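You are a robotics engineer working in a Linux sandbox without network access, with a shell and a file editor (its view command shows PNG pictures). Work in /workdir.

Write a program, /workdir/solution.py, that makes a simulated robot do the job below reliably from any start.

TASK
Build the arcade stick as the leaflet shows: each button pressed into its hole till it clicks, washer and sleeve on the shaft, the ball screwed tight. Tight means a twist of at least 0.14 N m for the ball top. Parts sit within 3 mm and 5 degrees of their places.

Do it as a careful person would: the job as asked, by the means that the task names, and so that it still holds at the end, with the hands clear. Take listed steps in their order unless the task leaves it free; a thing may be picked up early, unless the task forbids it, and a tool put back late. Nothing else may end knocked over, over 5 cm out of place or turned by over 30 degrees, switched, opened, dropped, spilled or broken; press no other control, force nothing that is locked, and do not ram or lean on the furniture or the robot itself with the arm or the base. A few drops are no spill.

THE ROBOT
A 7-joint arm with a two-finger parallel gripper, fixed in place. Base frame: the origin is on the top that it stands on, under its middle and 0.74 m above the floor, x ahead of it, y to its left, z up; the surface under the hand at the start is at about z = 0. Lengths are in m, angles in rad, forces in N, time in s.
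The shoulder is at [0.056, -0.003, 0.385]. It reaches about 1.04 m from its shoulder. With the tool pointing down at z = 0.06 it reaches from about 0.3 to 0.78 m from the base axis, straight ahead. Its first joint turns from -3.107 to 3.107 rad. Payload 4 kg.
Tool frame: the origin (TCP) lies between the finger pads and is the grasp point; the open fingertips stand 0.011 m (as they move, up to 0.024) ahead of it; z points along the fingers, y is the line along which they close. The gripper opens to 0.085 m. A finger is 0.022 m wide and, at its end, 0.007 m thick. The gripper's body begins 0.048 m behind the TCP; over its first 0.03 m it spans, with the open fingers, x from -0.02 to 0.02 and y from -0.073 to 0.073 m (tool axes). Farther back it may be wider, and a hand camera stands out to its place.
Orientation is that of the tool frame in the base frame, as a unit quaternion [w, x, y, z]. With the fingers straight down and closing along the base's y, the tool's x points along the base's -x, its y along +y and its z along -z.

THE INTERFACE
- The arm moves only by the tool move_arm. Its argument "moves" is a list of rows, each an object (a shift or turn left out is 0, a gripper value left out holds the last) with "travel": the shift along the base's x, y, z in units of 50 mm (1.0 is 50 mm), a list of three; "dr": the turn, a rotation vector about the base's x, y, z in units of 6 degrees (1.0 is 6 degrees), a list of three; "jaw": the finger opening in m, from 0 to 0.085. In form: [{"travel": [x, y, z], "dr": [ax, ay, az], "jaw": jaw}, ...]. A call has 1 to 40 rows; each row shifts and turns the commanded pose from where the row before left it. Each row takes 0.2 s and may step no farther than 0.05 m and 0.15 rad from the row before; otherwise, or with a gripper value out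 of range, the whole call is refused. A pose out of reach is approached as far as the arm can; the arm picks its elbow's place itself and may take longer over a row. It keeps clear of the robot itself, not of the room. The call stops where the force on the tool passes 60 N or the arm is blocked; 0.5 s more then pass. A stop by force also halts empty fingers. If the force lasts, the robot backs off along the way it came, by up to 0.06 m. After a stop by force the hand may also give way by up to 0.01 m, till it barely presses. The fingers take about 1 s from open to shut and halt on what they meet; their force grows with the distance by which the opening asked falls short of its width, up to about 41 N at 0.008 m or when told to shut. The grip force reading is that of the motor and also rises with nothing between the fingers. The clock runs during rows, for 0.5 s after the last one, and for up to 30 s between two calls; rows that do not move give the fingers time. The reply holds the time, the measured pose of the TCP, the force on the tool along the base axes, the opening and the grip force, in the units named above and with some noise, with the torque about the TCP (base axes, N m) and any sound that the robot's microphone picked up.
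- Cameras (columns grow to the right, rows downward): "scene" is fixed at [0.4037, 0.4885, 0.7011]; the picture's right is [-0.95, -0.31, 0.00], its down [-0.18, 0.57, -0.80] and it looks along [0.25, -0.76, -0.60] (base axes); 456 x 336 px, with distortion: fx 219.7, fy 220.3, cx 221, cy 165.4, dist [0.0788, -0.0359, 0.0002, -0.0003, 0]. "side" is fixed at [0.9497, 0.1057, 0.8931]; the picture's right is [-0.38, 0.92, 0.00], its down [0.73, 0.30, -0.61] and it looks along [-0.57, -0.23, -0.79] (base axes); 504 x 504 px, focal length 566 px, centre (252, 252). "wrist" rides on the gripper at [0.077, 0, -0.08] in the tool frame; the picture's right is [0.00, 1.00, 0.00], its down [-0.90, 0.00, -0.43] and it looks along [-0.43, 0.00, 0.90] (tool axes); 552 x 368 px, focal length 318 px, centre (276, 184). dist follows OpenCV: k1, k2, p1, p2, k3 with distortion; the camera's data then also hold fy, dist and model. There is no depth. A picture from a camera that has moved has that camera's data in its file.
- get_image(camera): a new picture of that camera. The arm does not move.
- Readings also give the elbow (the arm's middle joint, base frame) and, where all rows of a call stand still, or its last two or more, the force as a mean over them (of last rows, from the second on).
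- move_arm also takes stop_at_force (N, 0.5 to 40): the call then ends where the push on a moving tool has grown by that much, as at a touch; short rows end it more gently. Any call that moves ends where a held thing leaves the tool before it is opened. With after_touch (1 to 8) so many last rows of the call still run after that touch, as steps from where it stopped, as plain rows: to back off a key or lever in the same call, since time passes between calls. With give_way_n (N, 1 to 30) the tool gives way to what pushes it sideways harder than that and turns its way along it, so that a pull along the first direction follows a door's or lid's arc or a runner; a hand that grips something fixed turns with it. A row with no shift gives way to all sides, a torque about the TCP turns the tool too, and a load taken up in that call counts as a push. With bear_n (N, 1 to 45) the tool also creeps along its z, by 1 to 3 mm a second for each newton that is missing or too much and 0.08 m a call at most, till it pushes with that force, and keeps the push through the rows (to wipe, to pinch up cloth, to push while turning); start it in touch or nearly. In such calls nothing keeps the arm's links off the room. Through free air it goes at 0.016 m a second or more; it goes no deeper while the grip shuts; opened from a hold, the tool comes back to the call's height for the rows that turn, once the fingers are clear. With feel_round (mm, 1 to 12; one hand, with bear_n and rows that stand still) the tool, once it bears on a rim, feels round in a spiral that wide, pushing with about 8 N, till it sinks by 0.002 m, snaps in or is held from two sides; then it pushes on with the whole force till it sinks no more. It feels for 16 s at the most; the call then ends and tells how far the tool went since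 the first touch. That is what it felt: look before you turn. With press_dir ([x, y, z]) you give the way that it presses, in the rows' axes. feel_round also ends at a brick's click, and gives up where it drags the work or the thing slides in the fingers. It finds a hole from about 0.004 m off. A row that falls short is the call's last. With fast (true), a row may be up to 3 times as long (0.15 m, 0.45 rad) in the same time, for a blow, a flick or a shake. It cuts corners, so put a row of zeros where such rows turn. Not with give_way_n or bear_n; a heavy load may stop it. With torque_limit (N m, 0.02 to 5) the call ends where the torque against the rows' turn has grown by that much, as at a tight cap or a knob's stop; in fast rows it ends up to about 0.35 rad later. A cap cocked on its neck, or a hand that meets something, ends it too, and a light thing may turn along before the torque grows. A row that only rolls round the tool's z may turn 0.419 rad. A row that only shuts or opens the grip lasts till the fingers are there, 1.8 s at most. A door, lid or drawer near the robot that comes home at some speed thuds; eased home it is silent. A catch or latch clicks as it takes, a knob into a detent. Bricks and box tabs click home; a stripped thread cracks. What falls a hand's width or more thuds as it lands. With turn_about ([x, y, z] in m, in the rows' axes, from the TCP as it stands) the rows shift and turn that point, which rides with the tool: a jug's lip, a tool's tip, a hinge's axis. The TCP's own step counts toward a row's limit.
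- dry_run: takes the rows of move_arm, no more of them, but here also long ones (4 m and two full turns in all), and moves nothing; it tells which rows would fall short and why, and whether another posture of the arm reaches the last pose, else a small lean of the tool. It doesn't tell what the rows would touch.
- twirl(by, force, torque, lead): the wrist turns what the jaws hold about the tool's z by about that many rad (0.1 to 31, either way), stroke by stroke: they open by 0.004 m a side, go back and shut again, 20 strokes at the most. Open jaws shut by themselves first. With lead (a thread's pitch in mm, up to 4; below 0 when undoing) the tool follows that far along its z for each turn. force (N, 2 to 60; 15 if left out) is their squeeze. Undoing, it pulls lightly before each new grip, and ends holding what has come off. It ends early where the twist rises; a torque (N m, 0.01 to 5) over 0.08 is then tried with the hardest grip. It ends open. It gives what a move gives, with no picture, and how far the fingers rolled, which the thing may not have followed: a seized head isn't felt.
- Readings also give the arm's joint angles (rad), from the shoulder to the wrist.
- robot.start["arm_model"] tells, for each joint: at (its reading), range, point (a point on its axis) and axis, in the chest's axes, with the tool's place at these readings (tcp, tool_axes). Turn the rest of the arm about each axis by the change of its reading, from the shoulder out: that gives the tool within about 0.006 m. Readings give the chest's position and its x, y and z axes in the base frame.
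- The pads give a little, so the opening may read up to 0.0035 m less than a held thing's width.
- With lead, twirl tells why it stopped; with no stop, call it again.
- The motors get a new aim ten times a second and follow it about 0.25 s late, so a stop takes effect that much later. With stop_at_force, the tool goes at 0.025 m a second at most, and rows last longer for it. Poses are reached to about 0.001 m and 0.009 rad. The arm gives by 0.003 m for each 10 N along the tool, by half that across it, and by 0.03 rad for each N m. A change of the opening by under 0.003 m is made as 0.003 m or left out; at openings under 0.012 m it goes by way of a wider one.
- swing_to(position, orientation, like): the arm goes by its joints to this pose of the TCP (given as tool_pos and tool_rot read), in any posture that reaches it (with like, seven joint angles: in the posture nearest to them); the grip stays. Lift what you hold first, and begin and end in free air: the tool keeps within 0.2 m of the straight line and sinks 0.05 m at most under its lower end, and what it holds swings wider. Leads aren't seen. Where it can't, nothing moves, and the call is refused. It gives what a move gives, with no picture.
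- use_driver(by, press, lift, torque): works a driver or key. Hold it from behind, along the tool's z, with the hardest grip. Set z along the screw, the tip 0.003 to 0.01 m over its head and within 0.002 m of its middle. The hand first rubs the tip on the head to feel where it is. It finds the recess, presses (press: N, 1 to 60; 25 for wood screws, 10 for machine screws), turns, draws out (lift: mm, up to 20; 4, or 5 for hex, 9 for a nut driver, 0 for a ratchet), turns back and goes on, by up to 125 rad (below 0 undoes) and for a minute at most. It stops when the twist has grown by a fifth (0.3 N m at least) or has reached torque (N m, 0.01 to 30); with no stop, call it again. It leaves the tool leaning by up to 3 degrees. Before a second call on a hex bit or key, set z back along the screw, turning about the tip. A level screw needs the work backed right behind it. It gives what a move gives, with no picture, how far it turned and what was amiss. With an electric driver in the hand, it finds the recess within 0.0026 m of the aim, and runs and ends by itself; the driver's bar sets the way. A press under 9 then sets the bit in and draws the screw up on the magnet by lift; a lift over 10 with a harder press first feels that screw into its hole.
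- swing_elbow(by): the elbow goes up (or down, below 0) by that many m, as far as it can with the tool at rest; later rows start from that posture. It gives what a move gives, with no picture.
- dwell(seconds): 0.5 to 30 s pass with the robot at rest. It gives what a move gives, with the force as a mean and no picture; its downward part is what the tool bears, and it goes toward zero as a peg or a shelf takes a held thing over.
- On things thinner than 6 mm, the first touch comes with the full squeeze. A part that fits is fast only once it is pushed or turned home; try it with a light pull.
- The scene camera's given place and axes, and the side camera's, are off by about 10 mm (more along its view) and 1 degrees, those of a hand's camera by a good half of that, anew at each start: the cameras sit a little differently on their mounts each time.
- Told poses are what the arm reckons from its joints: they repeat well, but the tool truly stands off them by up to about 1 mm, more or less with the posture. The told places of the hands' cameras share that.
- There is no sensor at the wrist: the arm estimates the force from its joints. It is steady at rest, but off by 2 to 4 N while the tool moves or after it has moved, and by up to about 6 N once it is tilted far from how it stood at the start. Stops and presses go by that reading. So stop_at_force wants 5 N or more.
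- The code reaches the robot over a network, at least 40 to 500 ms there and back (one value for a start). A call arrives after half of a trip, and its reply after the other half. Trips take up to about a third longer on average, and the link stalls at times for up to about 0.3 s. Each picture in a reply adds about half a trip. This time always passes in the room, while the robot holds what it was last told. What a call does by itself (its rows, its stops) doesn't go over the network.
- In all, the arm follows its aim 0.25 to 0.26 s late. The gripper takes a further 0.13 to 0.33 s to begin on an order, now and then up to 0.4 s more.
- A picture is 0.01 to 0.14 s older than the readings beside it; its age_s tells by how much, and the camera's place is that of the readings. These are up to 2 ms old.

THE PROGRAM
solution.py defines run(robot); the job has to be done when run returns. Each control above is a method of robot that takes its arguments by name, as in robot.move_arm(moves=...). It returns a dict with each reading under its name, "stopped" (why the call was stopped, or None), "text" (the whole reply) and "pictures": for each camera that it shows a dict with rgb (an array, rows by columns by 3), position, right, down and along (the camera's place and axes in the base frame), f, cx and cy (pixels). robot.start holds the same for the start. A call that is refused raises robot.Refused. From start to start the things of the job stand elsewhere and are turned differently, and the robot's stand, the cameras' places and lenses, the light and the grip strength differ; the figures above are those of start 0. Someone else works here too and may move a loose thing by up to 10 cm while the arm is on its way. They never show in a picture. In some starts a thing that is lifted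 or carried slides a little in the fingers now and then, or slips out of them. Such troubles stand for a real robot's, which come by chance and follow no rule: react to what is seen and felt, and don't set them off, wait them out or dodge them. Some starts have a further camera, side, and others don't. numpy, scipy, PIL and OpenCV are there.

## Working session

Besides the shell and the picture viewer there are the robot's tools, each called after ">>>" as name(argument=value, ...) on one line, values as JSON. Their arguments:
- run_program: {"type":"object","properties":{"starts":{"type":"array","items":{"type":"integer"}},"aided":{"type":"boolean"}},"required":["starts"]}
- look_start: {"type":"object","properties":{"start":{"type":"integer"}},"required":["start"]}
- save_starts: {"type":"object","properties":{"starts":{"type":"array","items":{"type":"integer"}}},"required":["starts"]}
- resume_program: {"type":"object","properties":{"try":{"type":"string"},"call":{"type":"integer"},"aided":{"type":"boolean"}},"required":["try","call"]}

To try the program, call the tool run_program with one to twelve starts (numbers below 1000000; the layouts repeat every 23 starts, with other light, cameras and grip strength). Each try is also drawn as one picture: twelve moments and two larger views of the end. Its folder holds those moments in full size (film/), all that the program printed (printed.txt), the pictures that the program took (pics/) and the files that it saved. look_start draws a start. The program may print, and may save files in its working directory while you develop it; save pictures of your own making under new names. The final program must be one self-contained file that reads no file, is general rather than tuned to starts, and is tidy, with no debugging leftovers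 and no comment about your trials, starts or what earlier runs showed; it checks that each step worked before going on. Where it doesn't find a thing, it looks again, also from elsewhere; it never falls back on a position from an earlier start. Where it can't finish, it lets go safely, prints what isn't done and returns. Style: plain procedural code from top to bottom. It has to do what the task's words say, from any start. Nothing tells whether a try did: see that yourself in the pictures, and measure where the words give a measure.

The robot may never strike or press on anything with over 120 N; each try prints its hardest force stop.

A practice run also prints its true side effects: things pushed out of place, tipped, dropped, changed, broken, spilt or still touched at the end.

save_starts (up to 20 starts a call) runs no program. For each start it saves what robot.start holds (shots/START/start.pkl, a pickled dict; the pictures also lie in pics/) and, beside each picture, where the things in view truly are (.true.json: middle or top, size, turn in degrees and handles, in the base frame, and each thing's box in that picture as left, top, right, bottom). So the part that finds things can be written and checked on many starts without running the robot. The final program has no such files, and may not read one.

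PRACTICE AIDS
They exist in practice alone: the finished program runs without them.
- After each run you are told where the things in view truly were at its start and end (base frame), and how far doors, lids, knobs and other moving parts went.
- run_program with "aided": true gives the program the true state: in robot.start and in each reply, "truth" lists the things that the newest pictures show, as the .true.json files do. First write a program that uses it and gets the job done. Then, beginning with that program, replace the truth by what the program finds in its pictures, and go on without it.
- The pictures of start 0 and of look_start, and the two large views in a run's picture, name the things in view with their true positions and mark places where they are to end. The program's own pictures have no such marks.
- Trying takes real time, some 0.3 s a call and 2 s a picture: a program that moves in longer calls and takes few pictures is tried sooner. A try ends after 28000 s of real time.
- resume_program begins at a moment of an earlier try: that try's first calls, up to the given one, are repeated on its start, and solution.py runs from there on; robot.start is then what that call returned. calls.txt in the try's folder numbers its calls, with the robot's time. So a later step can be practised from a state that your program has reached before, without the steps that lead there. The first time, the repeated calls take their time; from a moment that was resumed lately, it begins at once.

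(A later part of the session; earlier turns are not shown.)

```bash
cd /workdir && cat src/60_space.py src/70_search.py
```

```text
# ---------------------------------------------------------------- free space

def carve(job, view):
    """Marks as free all space through which the view shows the table or the case."""
    with_case = view.table.copy()
    corners = (CASE_HALF + 0.005) * np.array([[1, 1], [1, -1], [-1, 1], [-1, -1]])
    fill_hull(with_case, project(view, np.vstack([on_case(job.case, corners, z) for z in (0, PANEL_Z)])), 1)
    masks = [cv2.erode(cv2.dilate(mask, square(3)), square(5)) & view.clear
             for mask in (view.table, with_case)]
    lens = np.array([[view.f, 0, view.centre[0]], [0, view.f, view.centre[1]], [0, 0, 1]])
    for layer, z in zip(job.free, LEVELS[LEVELS < view.eye[2] - 0.03]):
        cells = np.array([[0, MAP_STEP, 0], [MAP_STEP, 0, 0], job.cells[0, 0] + UP * z - view.eye]).T
        seen = cv2.warpPerspective(masks[int(z > PANEL_Z)], lens @ view.axes.T @ cells, layer.shape,
                                   flags=cv2.INTER_NEAREST | cv2.WARP_INVERSE_MAP)
        layer |= seen & (job.cells @ view.axes[:, 2] > (view.eye - UP * z) @ view.axes[:, 2])
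    job.heights, job.room = (standing(job, 1) * LEVELS[:, None, None]).max(0), None


def case_cells(job, margin):
    local = (job.cells[..., :2] - job.case[:2]) @ turn(UP * job.case[2])[:2, :2]
    return np.uint8((np.abs(local) < CASE_HALF + margin).all(-1))


def standing(job, footprint):
    """For each layer, the cells that a thing standing on this footprint may fill or overhang."""
    layers = [footprint & (1 - job.free[0]) & (1 - case_cells(job, 0.012))]
    for free, z in zip(job.free[1:], LEVELS[1:]):
        layers.append(cv2.dilate(layers[-1], square(9 if z < 0.13 else 3)) & (1 - free))
    return np.array(layers)


def cells_near(job, point, radius):
    return flat_distance(job.cells, point) < radius


def is_low(job, part):
    """Whether free space has been seen close over a part, so that it is no patch on a tall thing."""
    heights = job.heights[cells_near(job, part.centre, RADIUS[part.kind])]
    return len(heights) > 0 and np.median(heights) < 0.075


def room(job):
    """For each layer and cell, the level distance to whatever unknown thing may stand on the table."""
    if job.room is None:
        footprint, layers = np.ones_like(job.free[0]), []
        for part in job.parts:
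            if is_low(job, part):
                footprint[cells_near(job, part.centre, 0.042 if part.kind == "washer" else 0.021)] = 0
        for layer in standing(job, footprint):
            outside, inside = (np.minimum(cv2.distanceTransform(mask, cv2.DIST_L2, 5), 200)
                               for mask in (1 - layer, layer))
            layers.append((outside - inside) * MAP_STEP)
        job.room = np.stack(layers, -1)
    return job.room


def gap(level, above):
    """The distance to an upright solid from how far a point is beside it and above it."""
    return np.hypot(np.maximum(level, 0), np.maximum(above, 0)) + np.minimum(np.maximum(level, above), 0)


def unknown_gaps(job, points):
    index = np.int32(np.round((points[..., :2] - job.cells[0, 0, :2]) / MAP_STEP)).clip(0, len(job.cells) - 1)
    level = room(job)[index[..., 0], index[..., 1]]
    return gap(level, np.float32(points[..., 2:] - LEVELS - 0.005)).min(-1)


def solids(job, skip):
    """The known things as rows of x, y, yaw, two half sizes, a rounding radius and the top."""
    rows = [[*job.case[:3], *CASE_HALF, 0, PANEL_Z],
            [*on_case(job.case, SHAFT)[:2], 0, 0, 0, 0.0045, SHAFT_TOP_Z]] + STAND
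    for kind, _, *place in STEPS[:job.done]:
        for radius, _, top in SHAPES[kind][2::2]:
            rows.append([*on_case(job.case, place)[:2], 0, 0, 0, radius, SEAT_Z[kind] + top + 0.001])
    for part in job.parts:
        if part is not skip:
            radius = RADIUS[part.kind] + 0.007 * (1 - abs(part.axis[2]))
            rows.append([*part.centre[:2], 0, 0, 0, radius, top_of(part)])
    if job.rest is not None:
        rows.append([*job.rest, 0.03, 0.024, 0, 0.003])
        for side in (-0.01, 0.01):
            rows.append([*on_case(job.rest, [side, 0])[:2], job.rest[2], 0.002, 0.024, 0, WASHER_REST_Z])
    return np.array(rows)


def top_of(part):
    if part.kind == "ball":
        return part.centre[2] + RADIUS["ball"]
    return part.centre[2] + max((z - MIDDLE[part.kind]) * part.axis[2] + radius * np.hypot(*part.axis[:2])
                                for radius, *ends in SHAPES[part.kind] for z in ends)


def known_gaps(job, points, radii, skip=None):
    """For each set of balls, its distance to the table and to each known thing."""
    gaps = [points[..., 2] - radii]
    for x, y, yaw, half_x, half_y, radius, top in solids(job, skip):
        local = np.abs((points[..., :2] - [x, y]) @ turn(UP * yaw)[:2, :2]) - [half_x, half_y]
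        gaps.append(gap(gap(local[..., 0], local[..., 1]) - radius, points[..., 2] - top) - radii)
    return np.stack([one.min(-1) for one in gaps], -1)


def finger_points(positions, frames, openings):
    """Points on the fingers at each of several tool poses."""
    points = []
    for opening in openings:
        profile = finger_profile(opening)[::-1]
        for back in (0, 0.004, 0.01, 0.018, 0.028, 0.038, 0.048):
            z, inner, outer, half = (np.interp(fingertip(opening) - back, profile[:, 0], c) for c in profile.T)
            points += [[x, side * y, z] for x in np.linspace(-half, half, 3 if back else 7)
                       for y in (inner, outer) for side in (-1, 1)]
    return positions[:, None] + np.array(points) @ frames.transpose(0, 2, 1)


def arm_balls(positions, frames, postures):
    """Centres and radii of balls that cover the hand and the forearm at each of several poses."""
    hand = positions[:, None] + HAND_BALLS[:, :3] @ frames.transpose(0, 2, 1)
    tilt = postures[:, 1:2]
    elbows = SHOULDER + UPPER_ARM * (np.sin(tilt) * heading(postures[:, 0]) + np.cos(tilt) * UP)
    forearm = np.linspace(positions - HAND * frames[:, :, 2], elbows, 7, axis=1)
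    return np.hstack([hand, forearm]), np.append(HAND_BALLS[:, 3], [0.06] * 7)


def path_is_clear(job, start, end):
    """Whether the arm, and what it holds, keeps as clear between two postures as at them."""
    if job.free is None or start is None:
        return False
    postures = np.linspace(start, end, 25)
    positions, frames = (np.array(rows) for rows in zip(*map(pose_at, postures)))
    centres, radii = arm_balls(positions, frames, postures)
    opening = job.reading["gripper_width"]
    tips = finger_points(positions, frames, [opening])
    centres, radii = np.hstack([centres, tips]), np.append(radii, np.zeros(tips.shape[1]))
    if job.held:
        centres = np.hstack([centres, (positions + frames @ job.held.centre)[:, None]])
        radii = np.append(radii, 0.024)
    gaps = np.column_stack([known_gaps(job, centres, radii), (unknown_gaps(job, centres) - radii).min(1)])
    return (gaps.min(0) >= np.clip(gaps[[0, -1]].min(0) - 0.003, 0.012, 0.03)).all()


def rank_poses(job, options, openings, skip=None):
    """Sorts (position, axes, cost) options, the reachable and roomy ones first."""
    options = [(*option, posture(*option[:2])) for option in options]
    options = [option for option in options if option[3] is not None]
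    if not options:
        return []
    positions, frames, costs, postures = (np.array(rows) for rows in zip(*options))
    tips = finger_points(positions, frames, openings)
    centres, radii = arm_balls(positions, frames, postures)
    finger_gaps, arm_gaps = known_gaps(job, tips, 0.0, skip), known_gaps(job, centres, radii, skip)
    doubts = np.column_stack([unknown_gaps(job, tips[:, ::3]).min(1) + 0.008,
                              (unknown_gaps(job, centres) - radii).min(1)])
    possible = (finger_gaps.min(1) > 0.0002) & (arm_gaps.min(1) > 0.002) & (doubts.min(1) > -0.004 - job.daring)
    costs = (costs + 2 * np.exp(-finger_gaps.clip(0) / 0.003).sum(1)
             + 2 * np.exp(-arm_gaps.clip(0) / 0.01).sum(1)
             + (3 * np.exp(-doubts.clip(0) / 0.012) - 200 * doubts.clip(None, 0)).sum(1)
             + 0.04 * postures[:, 6] ** 2 + 2 * (0.5 - postures[:, 3]).clip(0)
             + 0.3 * np.abs(postures[:, 4]) + 2 * (postures[:, 5] - 1.75).clip(0))
    for position, axes in job.failed:
        costs += 1.5 * (flat_distance(positions, position) < 0.03) * (np.abs(frames - axes).max((1, 2)) < 0.45)
    return [SimpleNamespace(position=positions[i], axes=frames[i], width=openings[0], doubt=doubts[i].min())
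            for i in np.argsort(costs) if possible[i]]


# ---------------------------------------------------------------- looking round

def overlook(job, target, over=None):
    """A view of a place on the table from high up, or None.

    The camera stays near the case, unless it is to be over a given point: there it feels its way.
    """
    middle = on_case(job.case, [0, 0], 0.5)
    away = ((target if over is None else over) - middle) * [1, 1, 0]
    near = middle + unit(away) * min(np.linalg.norm(away), 0.28)
    eye = near if over is None else middle + away
    way = bearing(eye)
    for lean in np.arange(-0.1, 1.0, 0.05):
        axes = tool_axes(way, lean)
        position = raised(eye - axes @ CAMERA_AT, axes, CRUISE_Z)
        ahead = (target - position - axes @ CAMERA_AT) @ heading(way)
        if lean - CAMERA_TILT + 0.1 > np.arctan2(ahead, 0.5):
            break
    halfway = raised(position + near - eye, axes, CRUISE_Z)
    if not travel(job, halfway, axes):
        return None
    if flat_distance(position, halfway) > 0.01 and not slide(job, position, **GUARDED):
        slide(job, halfway)
    return look(job)


def views_round(job, radius, count):
    """Views of places on a circle round the case."""
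    middle = on_case(job.case, [0, 0], 0)
    ways = heading(bearing(middle) + np.arange(count) * 2 * np.pi / count)
    views = [overlook(job, middle + radius * way) for way in ways]
    return [view for view in views if view is not None]


def sweep_for_case(job):
    """Looks over the table in a fan of directions until the case shows."""
    first = bearing(job.aim if job.case is None else job.case)
    for lean in (0.55, 0.15, 0.9):
        for offset in (0, 0.7, -0.7, 1.4, -1.4, 2.1):
            way = first - np.copysign(1, first) * offset
            axes = tool_axes(way, lean)
            position = raised(SHOULDER * [1, 1, 0] + 0.36 * heading(way), axes, 0.4)
            case = find_case(job, look(job)) if abs(way) < 1.9 and travel(job, position, axes) else None
            if case is not None:
                job.case = case
                return True
    return False


def get_bearings(job):
    """Finds the case, calibrates the camera on its panel, and takes stock of the table."""
    for _ in range(4):
        if job.case is None and not sweep_for_case(job):
            return False
        above = on_case(job.case, [0, 0], 0.22)
        views = []
        for roll in (-1.9, 0, 1.9):
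            axes = tool_axes(bearing(above) + roll)
            above = raised(above, axes, 0)
            if swing(job, posture(above, axes)) if views else travel(job, above, axes):
                views.append(look(job))
        views += views_round(job, 0.3, 7)
        sightings = [(view, find_case(job, view)) for view in views]
        sightings = [sighting for sighting in sightings if sighting[1] is not None]
        if len(sightings) >= 3 and calibrate(job, sightings):
            for view in views:
                mount_camera(view, job.mount)
            white_balance(job, views)
            for view in views:
                read_colours(job, view)
            take_stock(job, views)
            return True
        job.case = sightings[-1][1] if sightings else None
    return False


def take_stock(job, views):
    """Lists the loose parts and maps the free space anew."""
    job.parts = [part for part in spot_parts(job, views) if flat_distance(part.centre, job.case) < MAP_HALF]
    job.cells = ground_grid(job.case, MAP_HALF, MAP_STEP)
    job.free = np.zeros((len(LEVELS),) + job.cells.shape[:2], np.uint8)
    for view in views:
        carve(job, view)


def search(job, radius):
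    """Looks the whole table over again, beginning where the hand is."""
    rise_to(job, 0.15)
    set_jaw(job, 0.085)
    views = [look(job), overlook(job, on_case(job.case, [0, 0]))]
    if (views[1] is not None and track_case(job, views[1])) or sweep_for_case(job):
        take_stock(job, [view for view in views if view is not None] + views_round(job, radius, 7))
    job.stale, job.tried = False, []


def take_note(job, view):
    """Brings the case, the list of parts and the map up to date with one more view."""
    track_case(job, view)
    fresh = spot_parts(job, [view])
    kept = []
    for part in job.parts:
        pixels = project(view, part.centre + 0.7 * RADIUS[part.kind] * heading(np.arange(8) * np.pi / 4))
        ground = view.tint["white"] if floor_under(job, part.centre) else view.table
        bare = sample(ground, pixels) * (1 - sample(view.tint[part.colour], pixels)) * in_view(view, pixels)
        again = [new for new in fresh
                 if new.colour == part.colour and flat_distance(new.centre, part.centre) < 0.025]
        if again and flat_distance(again[0].centre, part.centre) > 0.005 and again[0].score > 0.6:
            kept.append(again[0])
        elif again or bare.mean() < 0.7:
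            kept.append(part)
    job.parts = kept + [new for new in fresh if new.score > 0.55
                        and all(flat_distance(new.centre, part.centre) > 0.025 for part in kept)]
    carve(job, view)
```

```bash
cd /workdir && cat src/80_handle.py
```

```text
# ---------------------------------------------------------------- the part in the hand

def skew(axis):
    """How far the hand must lean to set upright a part that has this axis in the tool frame."""
    return np.arctan2(axis[0], -axis[2])


def held_axis(part, axes):
    """A part's axis in the tool frame once the pads have squared it up.

    The washer and the sleeve are alike either way up.
    """
    axis = part.axis @ axes
    if part.kind != "ball":
        axis = unit(axis * ([1, 0, 1] if abs(axis[1]) < 0.7 else [0, 1, 0]))
    return -axis if part.kind in BORE and axis[2] > 0 else axis


def is_handy(kind, axis):
    """Whether a part with this axis in the tool frame can be fitted without a new grip."""
    return abs(axis[1]) < 0.05 and abs(skew(axis)) <= EASY_SKEW[kind]


def parking_lean(kind, axis):
    """The hand's lean for putting a part down: upright if it can be, else on its side."""
    if abs(axis[1]) > 0.7:
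        return 0.0
    lean = np.clip(skew(axis), *LOW_LEANS)
    if abs(skew(axis) - lean) <= RIGHTS_ITSELF[kind]:
        return lean
    return np.clip(skew(axis) - np.copysign(1.45, skew(axis)), *LOW_LEANS)


def still_held(job):
    """Whether the fingers still have the part between them."""
    if job.held and abs(job.reading["gripper_width"] - job.held.width) > 0.003:
        print("LOST", job.held.kind, job.reading["gripper_width"])  #D
        if job.held.kind == "ball":
            job.ball_axis, job.ball_sure = UP, False
        job.held, job.stale, job.fallen = None, True, job.held.colour
    return job.held is not None


def held_part(job):
    """The part in the hand, in the base frame."""
    position, axes = tool_pose(job)
    return new_part(job.held.kind, job.held.colour, position + axes @ job.held.centre, axes @ job.held.axis)


def check_hold(job, view):
    """Measures how the part sits in the fingers and hides it from the rest of the view.

    False if it has slid since it was last measured.
    """
    position, axes = tool_pose(job)
    expected = held_part(job)
    steady = fit_part([view], expected, axes.T[:2] * [[0.0015], [0.001]])
    free = fit_part([view], steady, axes.T * [[0.004], [0.0005], [0.004]],
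                    [0.15 * np.cross(axes[:, 1], expected.axis)])
    print("hold", (job.held.centre * 1000).round(1), *[(((p.centre - position) @ axes * 1000).round(1).tolist(), round(float(skew(p.axis @ axes)), 2), round(float(p.score), 2)) for p in (steady, free)])  #D
    shifted = steady.score > 0.6 and abs((steady.centre - expected.centre) @ axes[:, 0]) > 0.003
    apart = np.linalg.norm(free.centre - expected.centre) > 0.006 or free.axis @ expected.axis < np.cos(0.14)
    slid = shifted or (apart and steady.score < 0.6 and free.score > 0.75)
    part = free if slid else steady if steady.score > 0.6 else expected
    job.held.centre = (part.centre - position) @ axes
    if part.kind != "ball":
        job.held.axis = part.axis @ axes
    cover(view.clear, view, part, 1.1)
    return not slid


# ---------------------------------------------------------------- picking up and putting down

def first_reachable(job, poses, height):
    """Travels to height over the first of these poses that the arm can get down to."""
    for pose in poses[:36]:
        holding = job.held is not None
        hover = raised(pose.position, pose.axes, pose.position[2] + height)
        if travel(job, hover, pose.axes, **(GUARDED if pose.doubt < 0.008 else {})):
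            return pose
        if job.reading["stopped"] or (holding and not still_held(job)):
            break
    return None


def grasps(job, part, crosswise=False):
    """The tool poses from which a part can be gripped, the best first.

    One that lies where its sides can't be reached is taken crosswise, to be moved into the open.
    """
    kind, upright = part.kind, abs(part.axis[2]) > 0.98
    width, middle = 2 * RADIUS[kind], part.centre
    yaws = np.arctan2(part.axis[1], part.axis[0]) + np.array([0, np.pi])
    if upright or (crosswise and kind == "ball"):
        yaws = bearing(middle) + np.arange(36) * np.pi / 18
    elif crosswise:
        width, yaws = HEIGHT[kind], yaws + np.pi / 2
        middle = middle + (width / 2 - MIDDLE[kind]) * part.axis
    headroom = max(middle[2] - floor_under(job, middle) - 0.001, 0)
    options = []
    for lean in np.arange(-8, 12) / 10:
        slope = abs(np.sin(lean))
        from_corner = min(0.011 - 0.005 * slope, (headroom + 0.0005) / max(slope, 1e-3))
        dip = GRIP_DEPTH[kind] * np.cos(lean) + from_corner * slope
        grip = np.array([np.sign(lean) * (from_corner - 0.011), 0, fingertip(width) - GRIP_DEPTH[kind]])
        grip[2] += max(dip - headroom, 0) / np.cos(lean)
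        for yaw in yaws:
            axes = tool_axes(yaw, lean)
            axis = held_axis(part, axes)
            parked = tool_axes(0.0, parking_lean(kind, axis)) @ axis
            options.append((middle - axes @ grip, axes, 0.6 * lean ** 2 + 1.5 * np.arccos(-axis[2].clip(-1, 1))
                            + (not is_handy(kind, axis)) + 2 * (parked[2] < 0.9)))
    poses = rank_poses(job, options, [width, width + 0.012], part)
    return poses if poses or upright or crosswise else grasps(job, part, True)


def safe_grasps(job, part):
    """Grasps that keep to space seen to be free, with looks from over what is in the way if need be."""
    near = cells_near(job, part.centre, 0.08)
    toward = unit(job.heights[near] @ (job.cells[near] - part.centre) * [1, 1, 0])
    for angle, offset in ((0, 0.0), (0, 0.11), (1.7, 0.11), (-1.7, 0.11)):
        poses = grasps(job, part)
        if poses and poses[0].doubt > 0.008:
            return poses
        view = overlook(job, part.centre, part.centre + offset * turn(UP * angle) @ toward)
        if view is not None:
            carve(job, view)
            shown = [other for other in spot_parts(job, [view]) if other.colour == part.colour]
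            if (offset == 0 and in_view(view, project(view, part.centre + 0.02 * heading(np.arange(6.0)))).all()
                    and not any(flat_distance(other.centre, part.centre) < 0.02 for other in shown)):
                return []
    return grasps(job, part)


def replace_part(job, old, new):
    job.parts = [part for part in job.parts if part is not old] + ([new] if new else [])
    job.room = None


def look_closely(job, part):
    """Looks at a part from where the hand is; gives it as it now lies, or None if it isn't there."""
    view = look(job)
    take_note(job, view)
    near = [other for other in job.parts
            if other.colour == part.colour and flat_distance(other.centre, part.centre) < 0.025]
    if not near:
        return None
    listed = min(near, key=lambda other: flat_distance(other.centre, part.centre))
    seen = examine(job, view, listed)
    seen.examined = True
    print("seen", seen.colour, seen.kind, seen.centre.round(4), seen.axis.round(2), round(seen.score, 2))  #D
    if seen.score < (0.75 if seen.kind == "sleeve" else 0.6):
        replace_part(job, listed, None)
        return None
    replace_part(job, listed, seen)
    if seen.kind == "washer" and 0.01 < seen.centre[2] < 0.02:
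        rest = find_rest([view], seen)
        job.rest = job.rest if rest is None else rest
    if seen.kind == "ball" and not is_at_its_place(job, seen):
        on_flat = seen.centre
        seen.centre = at_height(view, project(view, on_flat), on_flat[2] + RADIUS["ball"] - MIDDLE["ball"])
        bore = find_bore(view, seen)
        if bore is not None:
            job.ball_axis, job.ball_sure = -bore, True
        seen.axis = job.ball_axis
        if seen.axis[2] > 0.92:
            seen.centre, seen.axis = on_flat, UP
    return seen


def is_at_its_place(job, part):
    """Whether this is the part of the step at hand and sits in or on its place, if not yet home."""
    seat = seated(job, job.done)
    return ((part.kind, part.colour) == (seat.kind, seat.colour) and part.axis[2] > 0.98
            and flat_distance(part.centre, seat.centre) < 0.003 and abs(part.centre[2] - seat.centre[2]) < 0.008)


def look_round_ball(job, ball):
    """Looks at the ball from all sides until its hole shows; gives it as it was last seen."""
    for yaw in bearing(ball.centre) + np.array([-2.3, -0.8, 0.8, 2.3]):
        if ball is None or job.ball_sure:
            break
        frames = [(tool_axes(yaw + off, lean), lean + abs(off)) for off in (-0.3, 0, 0.3) for lean in (-0.6, -0.3, 0)]
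        options = [(ball.centre - 0.07 * axes[:, 2], axes, cost) for axes, cost in frames]
        if first_reachable(job, rank_poses(job, options, [job.reading["gripper_width"]], ball), 0.01):
            ball = look_closely(job, ball)
    return ball


def approach(job, part, kind):
    """Brings the open hand to 4 cm over a grasp, looking twice on the way.

    Gives the part as last seen and the grasp, or None if the part has moved or isn't to be had.
    """
    set_jaw(job, 2 * RADIUS[kind] + 0.012)
    poses, circled = safe_grasps(job, part), False
    for _ in range(4):
        pose = first_reachable(job, poses, 0.085)
        if pose is None:
            replace_part(job, part, None)
            return None
        print("grasp", np.round(job.reading["joint angles"], 2), "lean", round(skew(UP @ pose.axes), 2), "doubt", round(pose.doubt, 3), pose.width)  #D
        part = look_closely(job, part)
        if part and part.kind == kind == "ball" and not circled and not is_at_its_place(job, part):
            part, circled = look_round_ball(job, part), True
        if part is None or part.kind != kind or is_at_its_place(job, part):
            return None
        poses = grasps(job, part)
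        same = [pose for pose in poses[:8] if np.abs(pose.axes - job.aim_axes).max() < 0.1
                and flat_distance(pose.position, job.aim) < 0.03]
        if same:
            if not slide(job, same[0].position + UP * 0.04, same[0].axes, jaw=same[0].width + 0.012, **GUARDED):
                return None
            seen = look_closely(job, part)
            if (seen is None or seen.kind != kind or seen.axis @ part.axis < (-1 if kind in BORE else 0.9)
                    or np.linalg.norm(seen.centre - part.centre) > 0.006):
                return None
            same[0].position += seen.centre - part.centre
            return seen, same[0]
    return None


def pick_up(job, part, kind):
    """Grips and lifts a listed part if it proves to be of this kind."""
    plan = approach(job, part, kind)
    if plan is None:
        job.failed.append((job.aim, job.aim_axes))
        return
    part, grasp = plan
    goal = job.aim + grasp.position - tool_pose(job)[0]
    slide(job, goal + UP * 0.035)
    lower(job, job.aim[2] - goal[2], 9)
    if job.aim[2] < goal[2] + 0.003:
        set_jaw(job, 0)
        position, axes = tool_pose(job)
        job.held = new_part(kind, part.colour, (part.centre - position) @ axes, held_axis(part, axes))
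        job.held.centre[1], job.held.width = (part.centre - grasp.position) @ axes[:, 1], grasp.width
        if still_held(job):
            replace_part(job, part, None)
        else:
            set_jaw(job, grasp.width + 0.012)
    slide(job, goal + UP * 0.05, pace=0.015)
    if not still_held(job):
        job.failed.append((goal, job.aim_axes))


def placings(job, spots, lean):
    """Tool poses at this lean that put the held part's centre on one of these (place, cost) spots."""
    options = []
    for yaw in bearing(spots[0][0]) + np.arange(36) * np.pi / 18:
        axes = tool_axes(yaw, lean)
        options += [(place - axes @ job.held.centre, axes, cost) for place, cost in spots]
    return rank_poses(job, options, [job.held.width, job.held.width + 0.006])


def let_go(job):
    if job.held:
        set_jaw(job, job.held.width + 0.006)
        job.held = None
        slide(job, job.aim + UP * 0.04, pace=0.015)


def free_spots(job):
    """Roomy places on the table beside the case, within easy reach."""
    points = job.cells[::6, ::6].reshape(-1, 1, 3)
    off_reach = np.abs(flat_distance(points[:, 0], SHOULDER) - 0.5)
    near = (flat_distance(points[:, 0], job.case) < 0.32) & (off_reach < 0.18)
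    points, known = points[near], known_gaps(job, points[near], 0.0)
    gaps = np.minimum(known[:, 1:].min(1), unknown_gaps(job, points)[:, 0])
    costs = 30 * (0.08 - gaps).clip(0) + 5 * known[:, 1] + 5 * off_reach[near] + flat_distance(points[:, 0], job.aim)
    spots = []
    for i in np.argsort(costs):
        if len(spots) < 8 and gaps[i] > 0.03 and all(flat_distance(points[i, 0], s[0]) > 0.05 for s in spots):
            spots.append((points[i, 0], costs[i]))
    return spots


def set_down(job):
    """Puts the held part on the table, as upright as can be; False if it has to stay in the hand."""
    kind, lean = job.held.kind, parking_lean(job.held.kind, job.held.axis)
    axes = tool_axes(0.0, lean)
    tips = finger_points(-(axes @ job.held.centre)[None], axes[None], [job.held.width])
    under = top_of(new_part(kind, job.held.colour, np.zeros(3), -axes @ job.held.axis))
    height = max(under, -tips[..., 2].min())
    spots = [(place + UP * (height + 0.003), cost) for place, cost in free_spots(job)]
    if not spots or first_reachable(job, placings(job, spots, lean), 0.04) is None or not still_held(job):
        return not still_held(job)
    print("park", kind, "lean", round(lean, 2), (axes @ job.held.axis).round(2), job.aim.round(3))  #D
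    check_hold(job, look(job))
    if lower(job, held_part(job).centre[2] - height - 0.006, 9):
        lower(job, 0.011, 6, pace=0.001)
    if still_held(job):
        job.parts.append(held_part(job))
        job.parts[-1].score, job.tried = 1.5, []
        if kind == "ball":
            job.ball_axis = job.parts[-1].axis
        let_go(job)
    return True


def likeliest(job, kind, colour):
    """The listed part most worth a try for one of this kind and colour, or None.

    From afar the ball looks like a button, and a fallen part may look like any other.
    """
    def merit(part):
        tries = sum(flat_distance(part.centre, place) < 0.02 for place in job.tried)
        if part.kind == kind or not (part.examined or "sleeve" in (kind, part.kind)):
            return part.score + 0.2 + 0.3 * is_low(job, part) - 0.3 * tries
        return 0.9 - 0.6 * part.score + 0.3 * is_low(job, part) - tries

    return max((part for part in job.parts if part.colour == colour and merit(part) > 0.4), key=merit, default=None)
```

```bash
cd /workdir && cat src/90_build.py; cat dev/drop.py dev/mk.sh dev/mkdrop.sh dev/wrap.py dev/s.py dev/p.py dev/ed.py
```

```text
# ---------------------------------------------------------------- building

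def foot_of(part):
    return part.centre - MIDDLE[part.kind] * part.axis


def line_up(job, place, entry_z, depths):
    """Brings the held part's foot just over a place on the case.

    Gives the height to which the foot can be taken from there, or None.
    """
    for attempt in range(4):
        if not still_held(job):
            return None
        middle = MIDDLE[job.held.kind]
        spots = [(on_case(job.case, place, entry_z - depth + middle), 200 * (depths[0] - depth)) for depth in depths]
        poses = placings(job, spots, skew(job.held.axis))
        pose = first_reachable(job, poses, 0.12 - entry_z + depths[0] + 0.06 * attempt)
        if pose is None or not still_held(job):
            print("NOTE no placing", len(poses))  #D
            return None
        end_z = (pose.position + pose.axes @ job.held.centre)[2] - middle
        for gap_left in (0.01, 0.003):
            view = look(job)
            if not check_hold(job, view):
                print("NOTE slid")  #D
                return None
            if not track_case(job, view) or flat_distance(on_case(job.case, place), spots[0][0]) > 0.01:
                print("case lost or moved", job.case.round(4))  #D
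                break
            shift = on_case(job.case, place, entry_z + gap_left) - foot_of(held_part(job))
            print("case", job.case.round(4), "shift", (shift * 1000).round(1))  #D
            if not slide(job, job.aim + shift, **GUARDED) or not still_held(job):
                break
        else:
            return end_z
    job.stale = True
    return None


def push_in(job, entry_z, end_z):
    """Takes the held part's foot down past entry_z to end_z; False if it won't go.

    Where it catches, a button is tried a little to each side; the other parts feel their way on.
    """
    over, sides = job.aim, unit(job.aim_axes.T[:2] * [1, 1, 0])
    on_shaft = entry_z > PANEL_Z
    for nudge in NUDGES[:3] if on_shaft else NUDGES:
        if nudge.any() and on_shaft:
            job.reading = job.robot.move_arm(moves=[{}] * 3, bear_n=8, feel_round=5, press_dir=[0, 0, -1])
            job.aim, job.aim_axes = tool_pose(job)
        elif nudge.any():
            slide(job, over + nudge @ sides, pace=0.003)
        lower(job, foot_of(held_part(job))[2] - end_z, 7, pace=0.0012)
        if not still_held(job):
            return False
        z = foot_of(held_part(job))[2]
        print("pushed to", round(z, 4), "of", round(end_z, 4), job.reading["contact_force"])  #D
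        if z < end_z + min(0.5 * (entry_z - end_z), 0.006 if on_shaft else 0.002):
            return True
        print("NOTE caught", job.held.kind, round(z, 4))  #D
    if job.held.kind == "ball":  # its hole may not be underneath: look for it, else turn it over
        job.held.axis, job.ball_sure = job.held.axis * (1 if job.ball_sure else -1), False
    return False


def bring_to_place(job, entry_z, depths):
    """Gets the step's part into its place on the case, where it may still be in the hand.

    A part that lies badly in the fingers or won't go in is put down and gripped afresh.
    """
    kind, colour, *place = STEPS[job.done]
    radii = [0.3, 0.35, 0.18, 0.5]
    job.tried = []
    for _ in range(50):
        if still_held(job):
            if is_handy(kind, job.held.axis):
                end_z = line_up(job, place, entry_z, depths)
                if end_z is not None and push_in(job, entry_z, end_z):
                    return True
                rise_to(job, 0.15)
            if still_held(job) and not set_down(job):
                return False
        elif job.stale:
            search(job, 0.3)
        elif any(is_at_its_place(job, part) for part in job.parts):
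            job.parts = [part for part in job.parts if not is_at_its_place(job, part)]
            return True
        elif likeliest(job, kind, colour):
            part = likeliest(job, kind, colour)
            job.tried.append(part.centre)
            pick_up(job, part, kind)
        elif radii:
            if len(radii) < 4:
                job.fallen, job.daring = colour, job.daring + 0.006
            search(job, radii.pop(0))
        else:
            break
    return False


def level_hand(job):
    """The tool's axes with the lean taken out."""
    return tool_axes(np.arctan2(job.aim_axes[1, 0], job.aim_axes[0, 0]))


def press_on(job, force):
    """Presses on the step's part with shut fingers; gives how far it stands above its seat."""
    kind, _, *place = STEPS[job.done]
    home = on_case(job.case, place, SEAT_Z[kind] + HEIGHT[kind] + fingertip(0))
    slide(job, np.append(home[:2], max(home[2] + 0.025, job.aim[2])), level_hand(job))
    set_jaw(job, 0)
    if lower(job, job.aim[2] - home[2] - 0.012, 8):
        lower(job, 0.014 + force / 2400, force, pace=0.001)
    return tool_pose(job)[0][2] - home[2]


def fit_button(job):
    """Sets a button into its hole and presses it till it clicks."""
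    if not bring_to_place(job, PANEL_Z, (0.012, 0.009, 0.006)):
        return None
    let_go(job)
    for force in (22, 36):
        proud = press_on(job, force)
        clicked = "snap" in job.reading["text"] or "click" in job.reading["text"]
        print("pressed", job.done, round(proud, 4), clicked)  #D
        slide(job, job.aim + UP * 0.03, pace=0.015)
        if abs(proud) < 0.0025 and (clicked or force > 30):
            return True
    return False


def slip_on_shaft(job):
    """Takes the washer or the sleeve down the shaft, lets it go and looks whether it is home."""
    kind = STEPS[job.done][0]
    drops = np.array([0, 0.004, 0.008, 0.012]) + 0.008 * (kind == "washer")
    if not bring_to_place(job, SHAFT_TOP_Z, SHAFT_TOP_Z - SEAT_Z[kind] - drops):
        return None
    let_go(job)
    rise_to(job, 0.135)
    set_jaw(job, 0.085)
    view = look(job)
    track_case(job, view)
    seen = fit_part([view], seated(job, job.done), 0.001 * LEVEL)
    print("on shaft", kind, round(seen.score, 2), ((seen.centre - seated(job, job.done).centre) * 1000).round(1))  #D
    return seen.score > 0.55 and is_at_its_place(job, seen)


def screw_on_ball(job):
    """Sets the ball on the stud and turns it until it is tight."""
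    if not bring_to_place(job, SHAFT_TOP_Z, (0.005,)):
        return None
    lowest = seated(job, job.done).centre + UP * (fingertip(2 * RADIUS["ball"]) - GRIP_DEPTH["ball"])
    if not job.held:
        slide(job, lowest + UP * 0.06, level_hand(job), jaw=0.05)
        lower(job, 0.056, 9)
    job.held, height = None, job.aim[2]
    for _ in range(10):
        job.reading = job.robot.twirl(by=2 * np.pi, force=20, torque=BALL_TORQUE, lead=1.0)
        stop = job.reading["stopped"]
        job.aim, job.aim_axes = tool_pose(job)
        print("twirl", stop, job.aim.round(4))  #D
        if stop:
            break
        height = max(height - 0.001, lowest[2])
        if abs(job.aim[2] - height) > 0.001:
            slide(job, np.append(job.aim[:2], height))
    set_jaw(job, 0.06)
    rise_to(job, 0.17)
    proud = press_on(job, 6)
    print("ball proud", round(proud, 4))  #D
    rise_to(job, 0.17)
    return "torque asked for" in (stop or "") and abs(proud) < 0.0025


def build(job):
    """Takes the leaflet's steps in their order, each up to four times, as far as they succeed."""
    failures = 0
    while job.done < len(STEPS) and failures < 4:
        kind, colour, _, _ = STEPS[job.done]
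        print("STEP", job.done, kind, colour, job.reading["time"])  #D
        if kind in BORE:
            outcome = slip_on_shaft(job)
        elif kind == "ball":
            outcome = screw_on_ball(job)
        else:
            outcome = fit_button(job)
        if outcome is None:
            break
        if outcome:
            job.done, job.fallen, job.daring, failures = job.done + 1, None, 0.0, 0
        else:
            print("NOTE step failed")  #D
            job.stale, job.fallen, failures = True, colour, failures + 1


def withdraw(job):
    """Puts down whatever is still in the hand and takes the hand clear."""
    if still_held(job) and not set_down(job):
        lower(job, job.aim[2], 6)
        let_go(job)
    rise_to(job, 0.25)


def run(robot):
    job = SimpleNamespace(
        robot=robot, reading=robot.start, done=0, case=None, parts=[], rest=None, held=None,
        mount=np.zeros(6), offsets=[], gain=np.ones(3), free=None, heights=None, room=None,
        stale=False, fallen=None, daring=0.0, tried=[], failed=[], ball_axis=UP, ball_sure=True)
    job.aim, job.aim_axes = tool_pose(job)
    try:
        if get_bearings(job):
            build(job)
    except robot.Refused as refusal:
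        print(f"The robot refused a move: {refusal}")
    withdraw(job)
    left = [f"{colour} {kind.replace('small', 'button')}" for kind, colour, _, _ in STEPS[job.done:]]
    print("Not done: " + ", ".join(left) if left else "The arcade stick is built.")


_run0 = run
def run(robot):
    import traceback, zlib
    rng = np.random.default_rng(zlib.crc32(robot.start["pictures"]["wrist"]["rgb"].tobytes()) + SEED)
    st = {"plan": None, "n": 0, "last": robot.start}
    def drop(v):
        robot.move_arm(moves=[{"jaw": st["last"]["gripper_width"] + 0.004, "travel": v}, {"travel": v}, {"travel": v}])
        r = robot.move_arm(moves=[{"jaw": 0.0, "travel": [-3 * x for x in v]}, {}, {}, {}, {}])
        print("NOTE harness drop", r["tool_pos"]); st["plan"] = None
        return r
    class D:
        Refused = robot.Refused; start = robot.start
        def __getattr__(self, name):
            def call(**kw):
                f = __import__("sys")._getframe(1); job = f.f_locals["job"]
                who = [f.name for f in traceback.extract_stack()]
                if name == "swing_to" and st["plan"] is not None and "line_up" in who:
                    q = np.array(st["last"]["joint angles"]); q = q + st["plan"] * (np.array(kw["like"]) - q)
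                    p, a = pose_at(q); x, y, z, w = Rotation.from_matrix(a).as_quat().tolist()
                    robot.swing_to(position=p.tolist(), orientation=[w, x, y, z], like=q.tolist())
                    drop((0.3 * unit((np.array(kw["position"]) - p) * [1, 1, 0])).tolist())
                r = getattr(robot, name)(**kw)
                if name == "move_arm" and "pick_up" in who and kw["moves"][0].get("jaw") == 0 and job.done >= st["n"]:
                    st["n"] = job.done + 1
                    st["plan"] = rng.uniform(*SPAN) if rng.random() < CHANCE[job.done] else None
                if "tool_pos" in r: st["last"] = r
                return r
            return call
    _run0(D())
#!/bin/sh
# mk.sh dev : with the recorder and the #D lines ; mk.sh : the clean program
cd /workdir
if [ "$1" = dev ]; then cat src/*.py dev/wrap.py > solution.py; else cat src/*.py | grep -v '#D$' > solution.py; fi
python -m py_compile solution.py && wc -l solution.py
#!/bin/sh
# mkdrop.sh 'SEED=0; SPAN=(0.05,1); CHANCE=[.5]*12'
cd /workdir; (cat src/*.py; echo; echo "$1"; cat dev/drop.py dev/wrap.py) | sed 's/extract_stack()\[-2:-6:-1\]/extract_stack()[-3:-7:-1]/' > solution.py; python -m py_compile solution.py


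_run = run
def run(robot):
    import pickle, sys, io, traceback
    log = []; lines = []
    def slim(r):
        r = dict(r); r['pictures'] = {c: {k: (cv2.imencode('.png', v)[1] if k == 'rgb' else v) for k, v in p.items()} for c, p in r.get('pictures', {}).items() if c == 'wrist'}
        return r
    last = {}
    class Rec:
        Refused = robot.Refused
        start = {k: v for k, v in robot.start.items() if k != 'truth'}
        def __getattr__(self, name):
            def call(**kw):
                who = '<'.join(f.name for f in traceback.extract_stack()[-2:-6:-1])
                try:
                    r = getattr(robot, name)(**kw)
                except robot.Refused as e:
                    log.append((name, kw, {'refused': str(e)}, who)); raise
                log.append((name, kw, slim(r), who))
                return {k: v for k, v in r.items() if k != 'truth'}
            return call
    log.append(('start', {}, slim(robot.start), ''))
    real = print
    def say(*a): log.append(('print', {}, {'said': ' '.join(map(str, a))}, '')); lines.append(' '.join(map(str, a)))
    globals()['print'] = say
    try:
        _run(Rec())
    finally:
        pickle.dump(log, open('log.pkl', 'wb'))
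        real('\n'.join(lines[-1:]))
# summary of runs: outcome, disturbances by truth
import sys,pickle,glob,numpy as np
from scipy.spatial.transform import Rotation as Ro
np.set_printoptions(precision=1,suppress=True,linewidth=200)
for d in sorted(glob.glob(f'/workdir/runs/{sys.argv[1]}*'),key=lambda d:int(d.split('start')[1].split('_')[0])):
    log=pickle.load(open(d+'/log.pkl','rb')); P=[l[2]['said'] for l in log if l[0]=='print']
    print('==',d.split('/')[-1],'calls',len(log)-len(P),'pics',sum(l[0]=='get_image' for l in log),'feel',sum('feel_round' in l[1] for l in log),'grasps',sum(p.startswith('grasp') for p in P),'refused',sum('refused' in l[2] for l in log),'reach',sum('out of reach' in l[2].get('text','') for l in log),P[-1][:40] if P else '')
    ref=None
    for i,(n,kw,r,who) in enumerate(log):
        if n=='print' and r['said'].startswith(('LOST','case lost','NOTE')): print('  ',i,r['said'])
        if 'heard' in r.get('text','') and 'snap' not in r['text']: print('  ',i,[l for l in r['text'].split('\n') if 'heard' in l],who)
        if 'tool_pos' in r and r.get('truth'):
            pos=np.array(r['tool_pos']); q=r['tool_rot']; R=Ro.from_quat(list(q[1:])+[q[0]]).as_matrix(); w=r['gripper_width']
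            t=min([t for t in r['truth'] if 'size' in t and t['size'][0]<.05] or r['truth'],key=lambda t:np.linalg.norm(t['centre']-pos-R[:,2]*.02)); loc=(t['centre']-pos)@R*1000
            if who.startswith('set_jaw<pick_up') and kw['moves'][0]['jaw']==0: ref=loc; ax=R[2]; t0=t['tilt']; dt0=0; T0=r['time']; continue
            if 'let_go' in who or n=='twirl' or w<0.005:
                if ref is not None and w<0.005: print('   out',i,'after %.1fs'%(r['time']-T0),pos*100)
                ref=None
            if ref is not None and np.linalg.norm(loc)<60:
                dt=t['tilt']-np.degrees(np.arccos(min(R[2]@ax,1))) if t0<3 else 0
                if np.linalg.norm(loc-ref)>3 or abs(dt-dt0)>3: print('   slid',i,who[:22],t['name'][:14],'after %.1fs'%(r['time']-T0),loc-ref,'tilt %.0f'%dt); ref=loc; dt0=dt
import sys,pickle
for run in sys.argv[1].split(','):
    log=pickle.load(open(f'/workdir/runs/{run}/log.pkl','rb'))
    a,b=(int(sys.argv[2]),int(sys.argv[3])) if len(sys.argv)>3 else (0,10**9)
    for i,(n,kw,r,who) in enumerate(log):
        if not a<=i<=b: continue
        if n=='print': print(i,r['said'])
        elif 'refused' in r: print(i,n,'REFUSED',r['refused'][:100],who)
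        else:
            ex=[l for l in r.get('text','').split('\n') if l.split(':')[0] not in('time','tool_pos','tool_rot','contact_force','torque','gripper_width','grasp_force','joint angles','elbow','chest position','chest axes',"joints allow a turn about the tool's z of") and 'mean' not in l and 'stops so far' not in l] if n not in('get_image','start') else []
            if len(sys.argv)>4 or ex: print(i,n,who.split('<')[:3],r.get('tool_pos'),r.get('contact_force'),r.get('gripper_width'),[e[:110] for e in ex])
def sub(f,*pairs):
    f='/workdir/src/'+f+'.py'; s=open(f).read()
    for a,b in zip(pairs[::2],pairs[1::2]):
        assert a in s,(f,a); s=s.replace(a,b)
    open(f,'w').write(s)
def redef(f,text):
    """replace (or append) top-level functions by name"""
    import re
    f='/workdir/src/'+f+'.py'; s=open(f).read()
    for chunk in re.split(r'\n\n\n(?=def )',text.strip('\n')):
        name=re.match(r'def (\w+)',chunk).group(1)
        m=re.search(r'^def '+name+r'\(.*?(?=\n\n\n|\n*\Z)',s,re.S|re.M)
        s=s[:m.start()]+chunk+s[m.end():] if m else s.rstrip('\n')+'\n\n\n'+chunk+'\n'
    open(f,'w').write(s)
```

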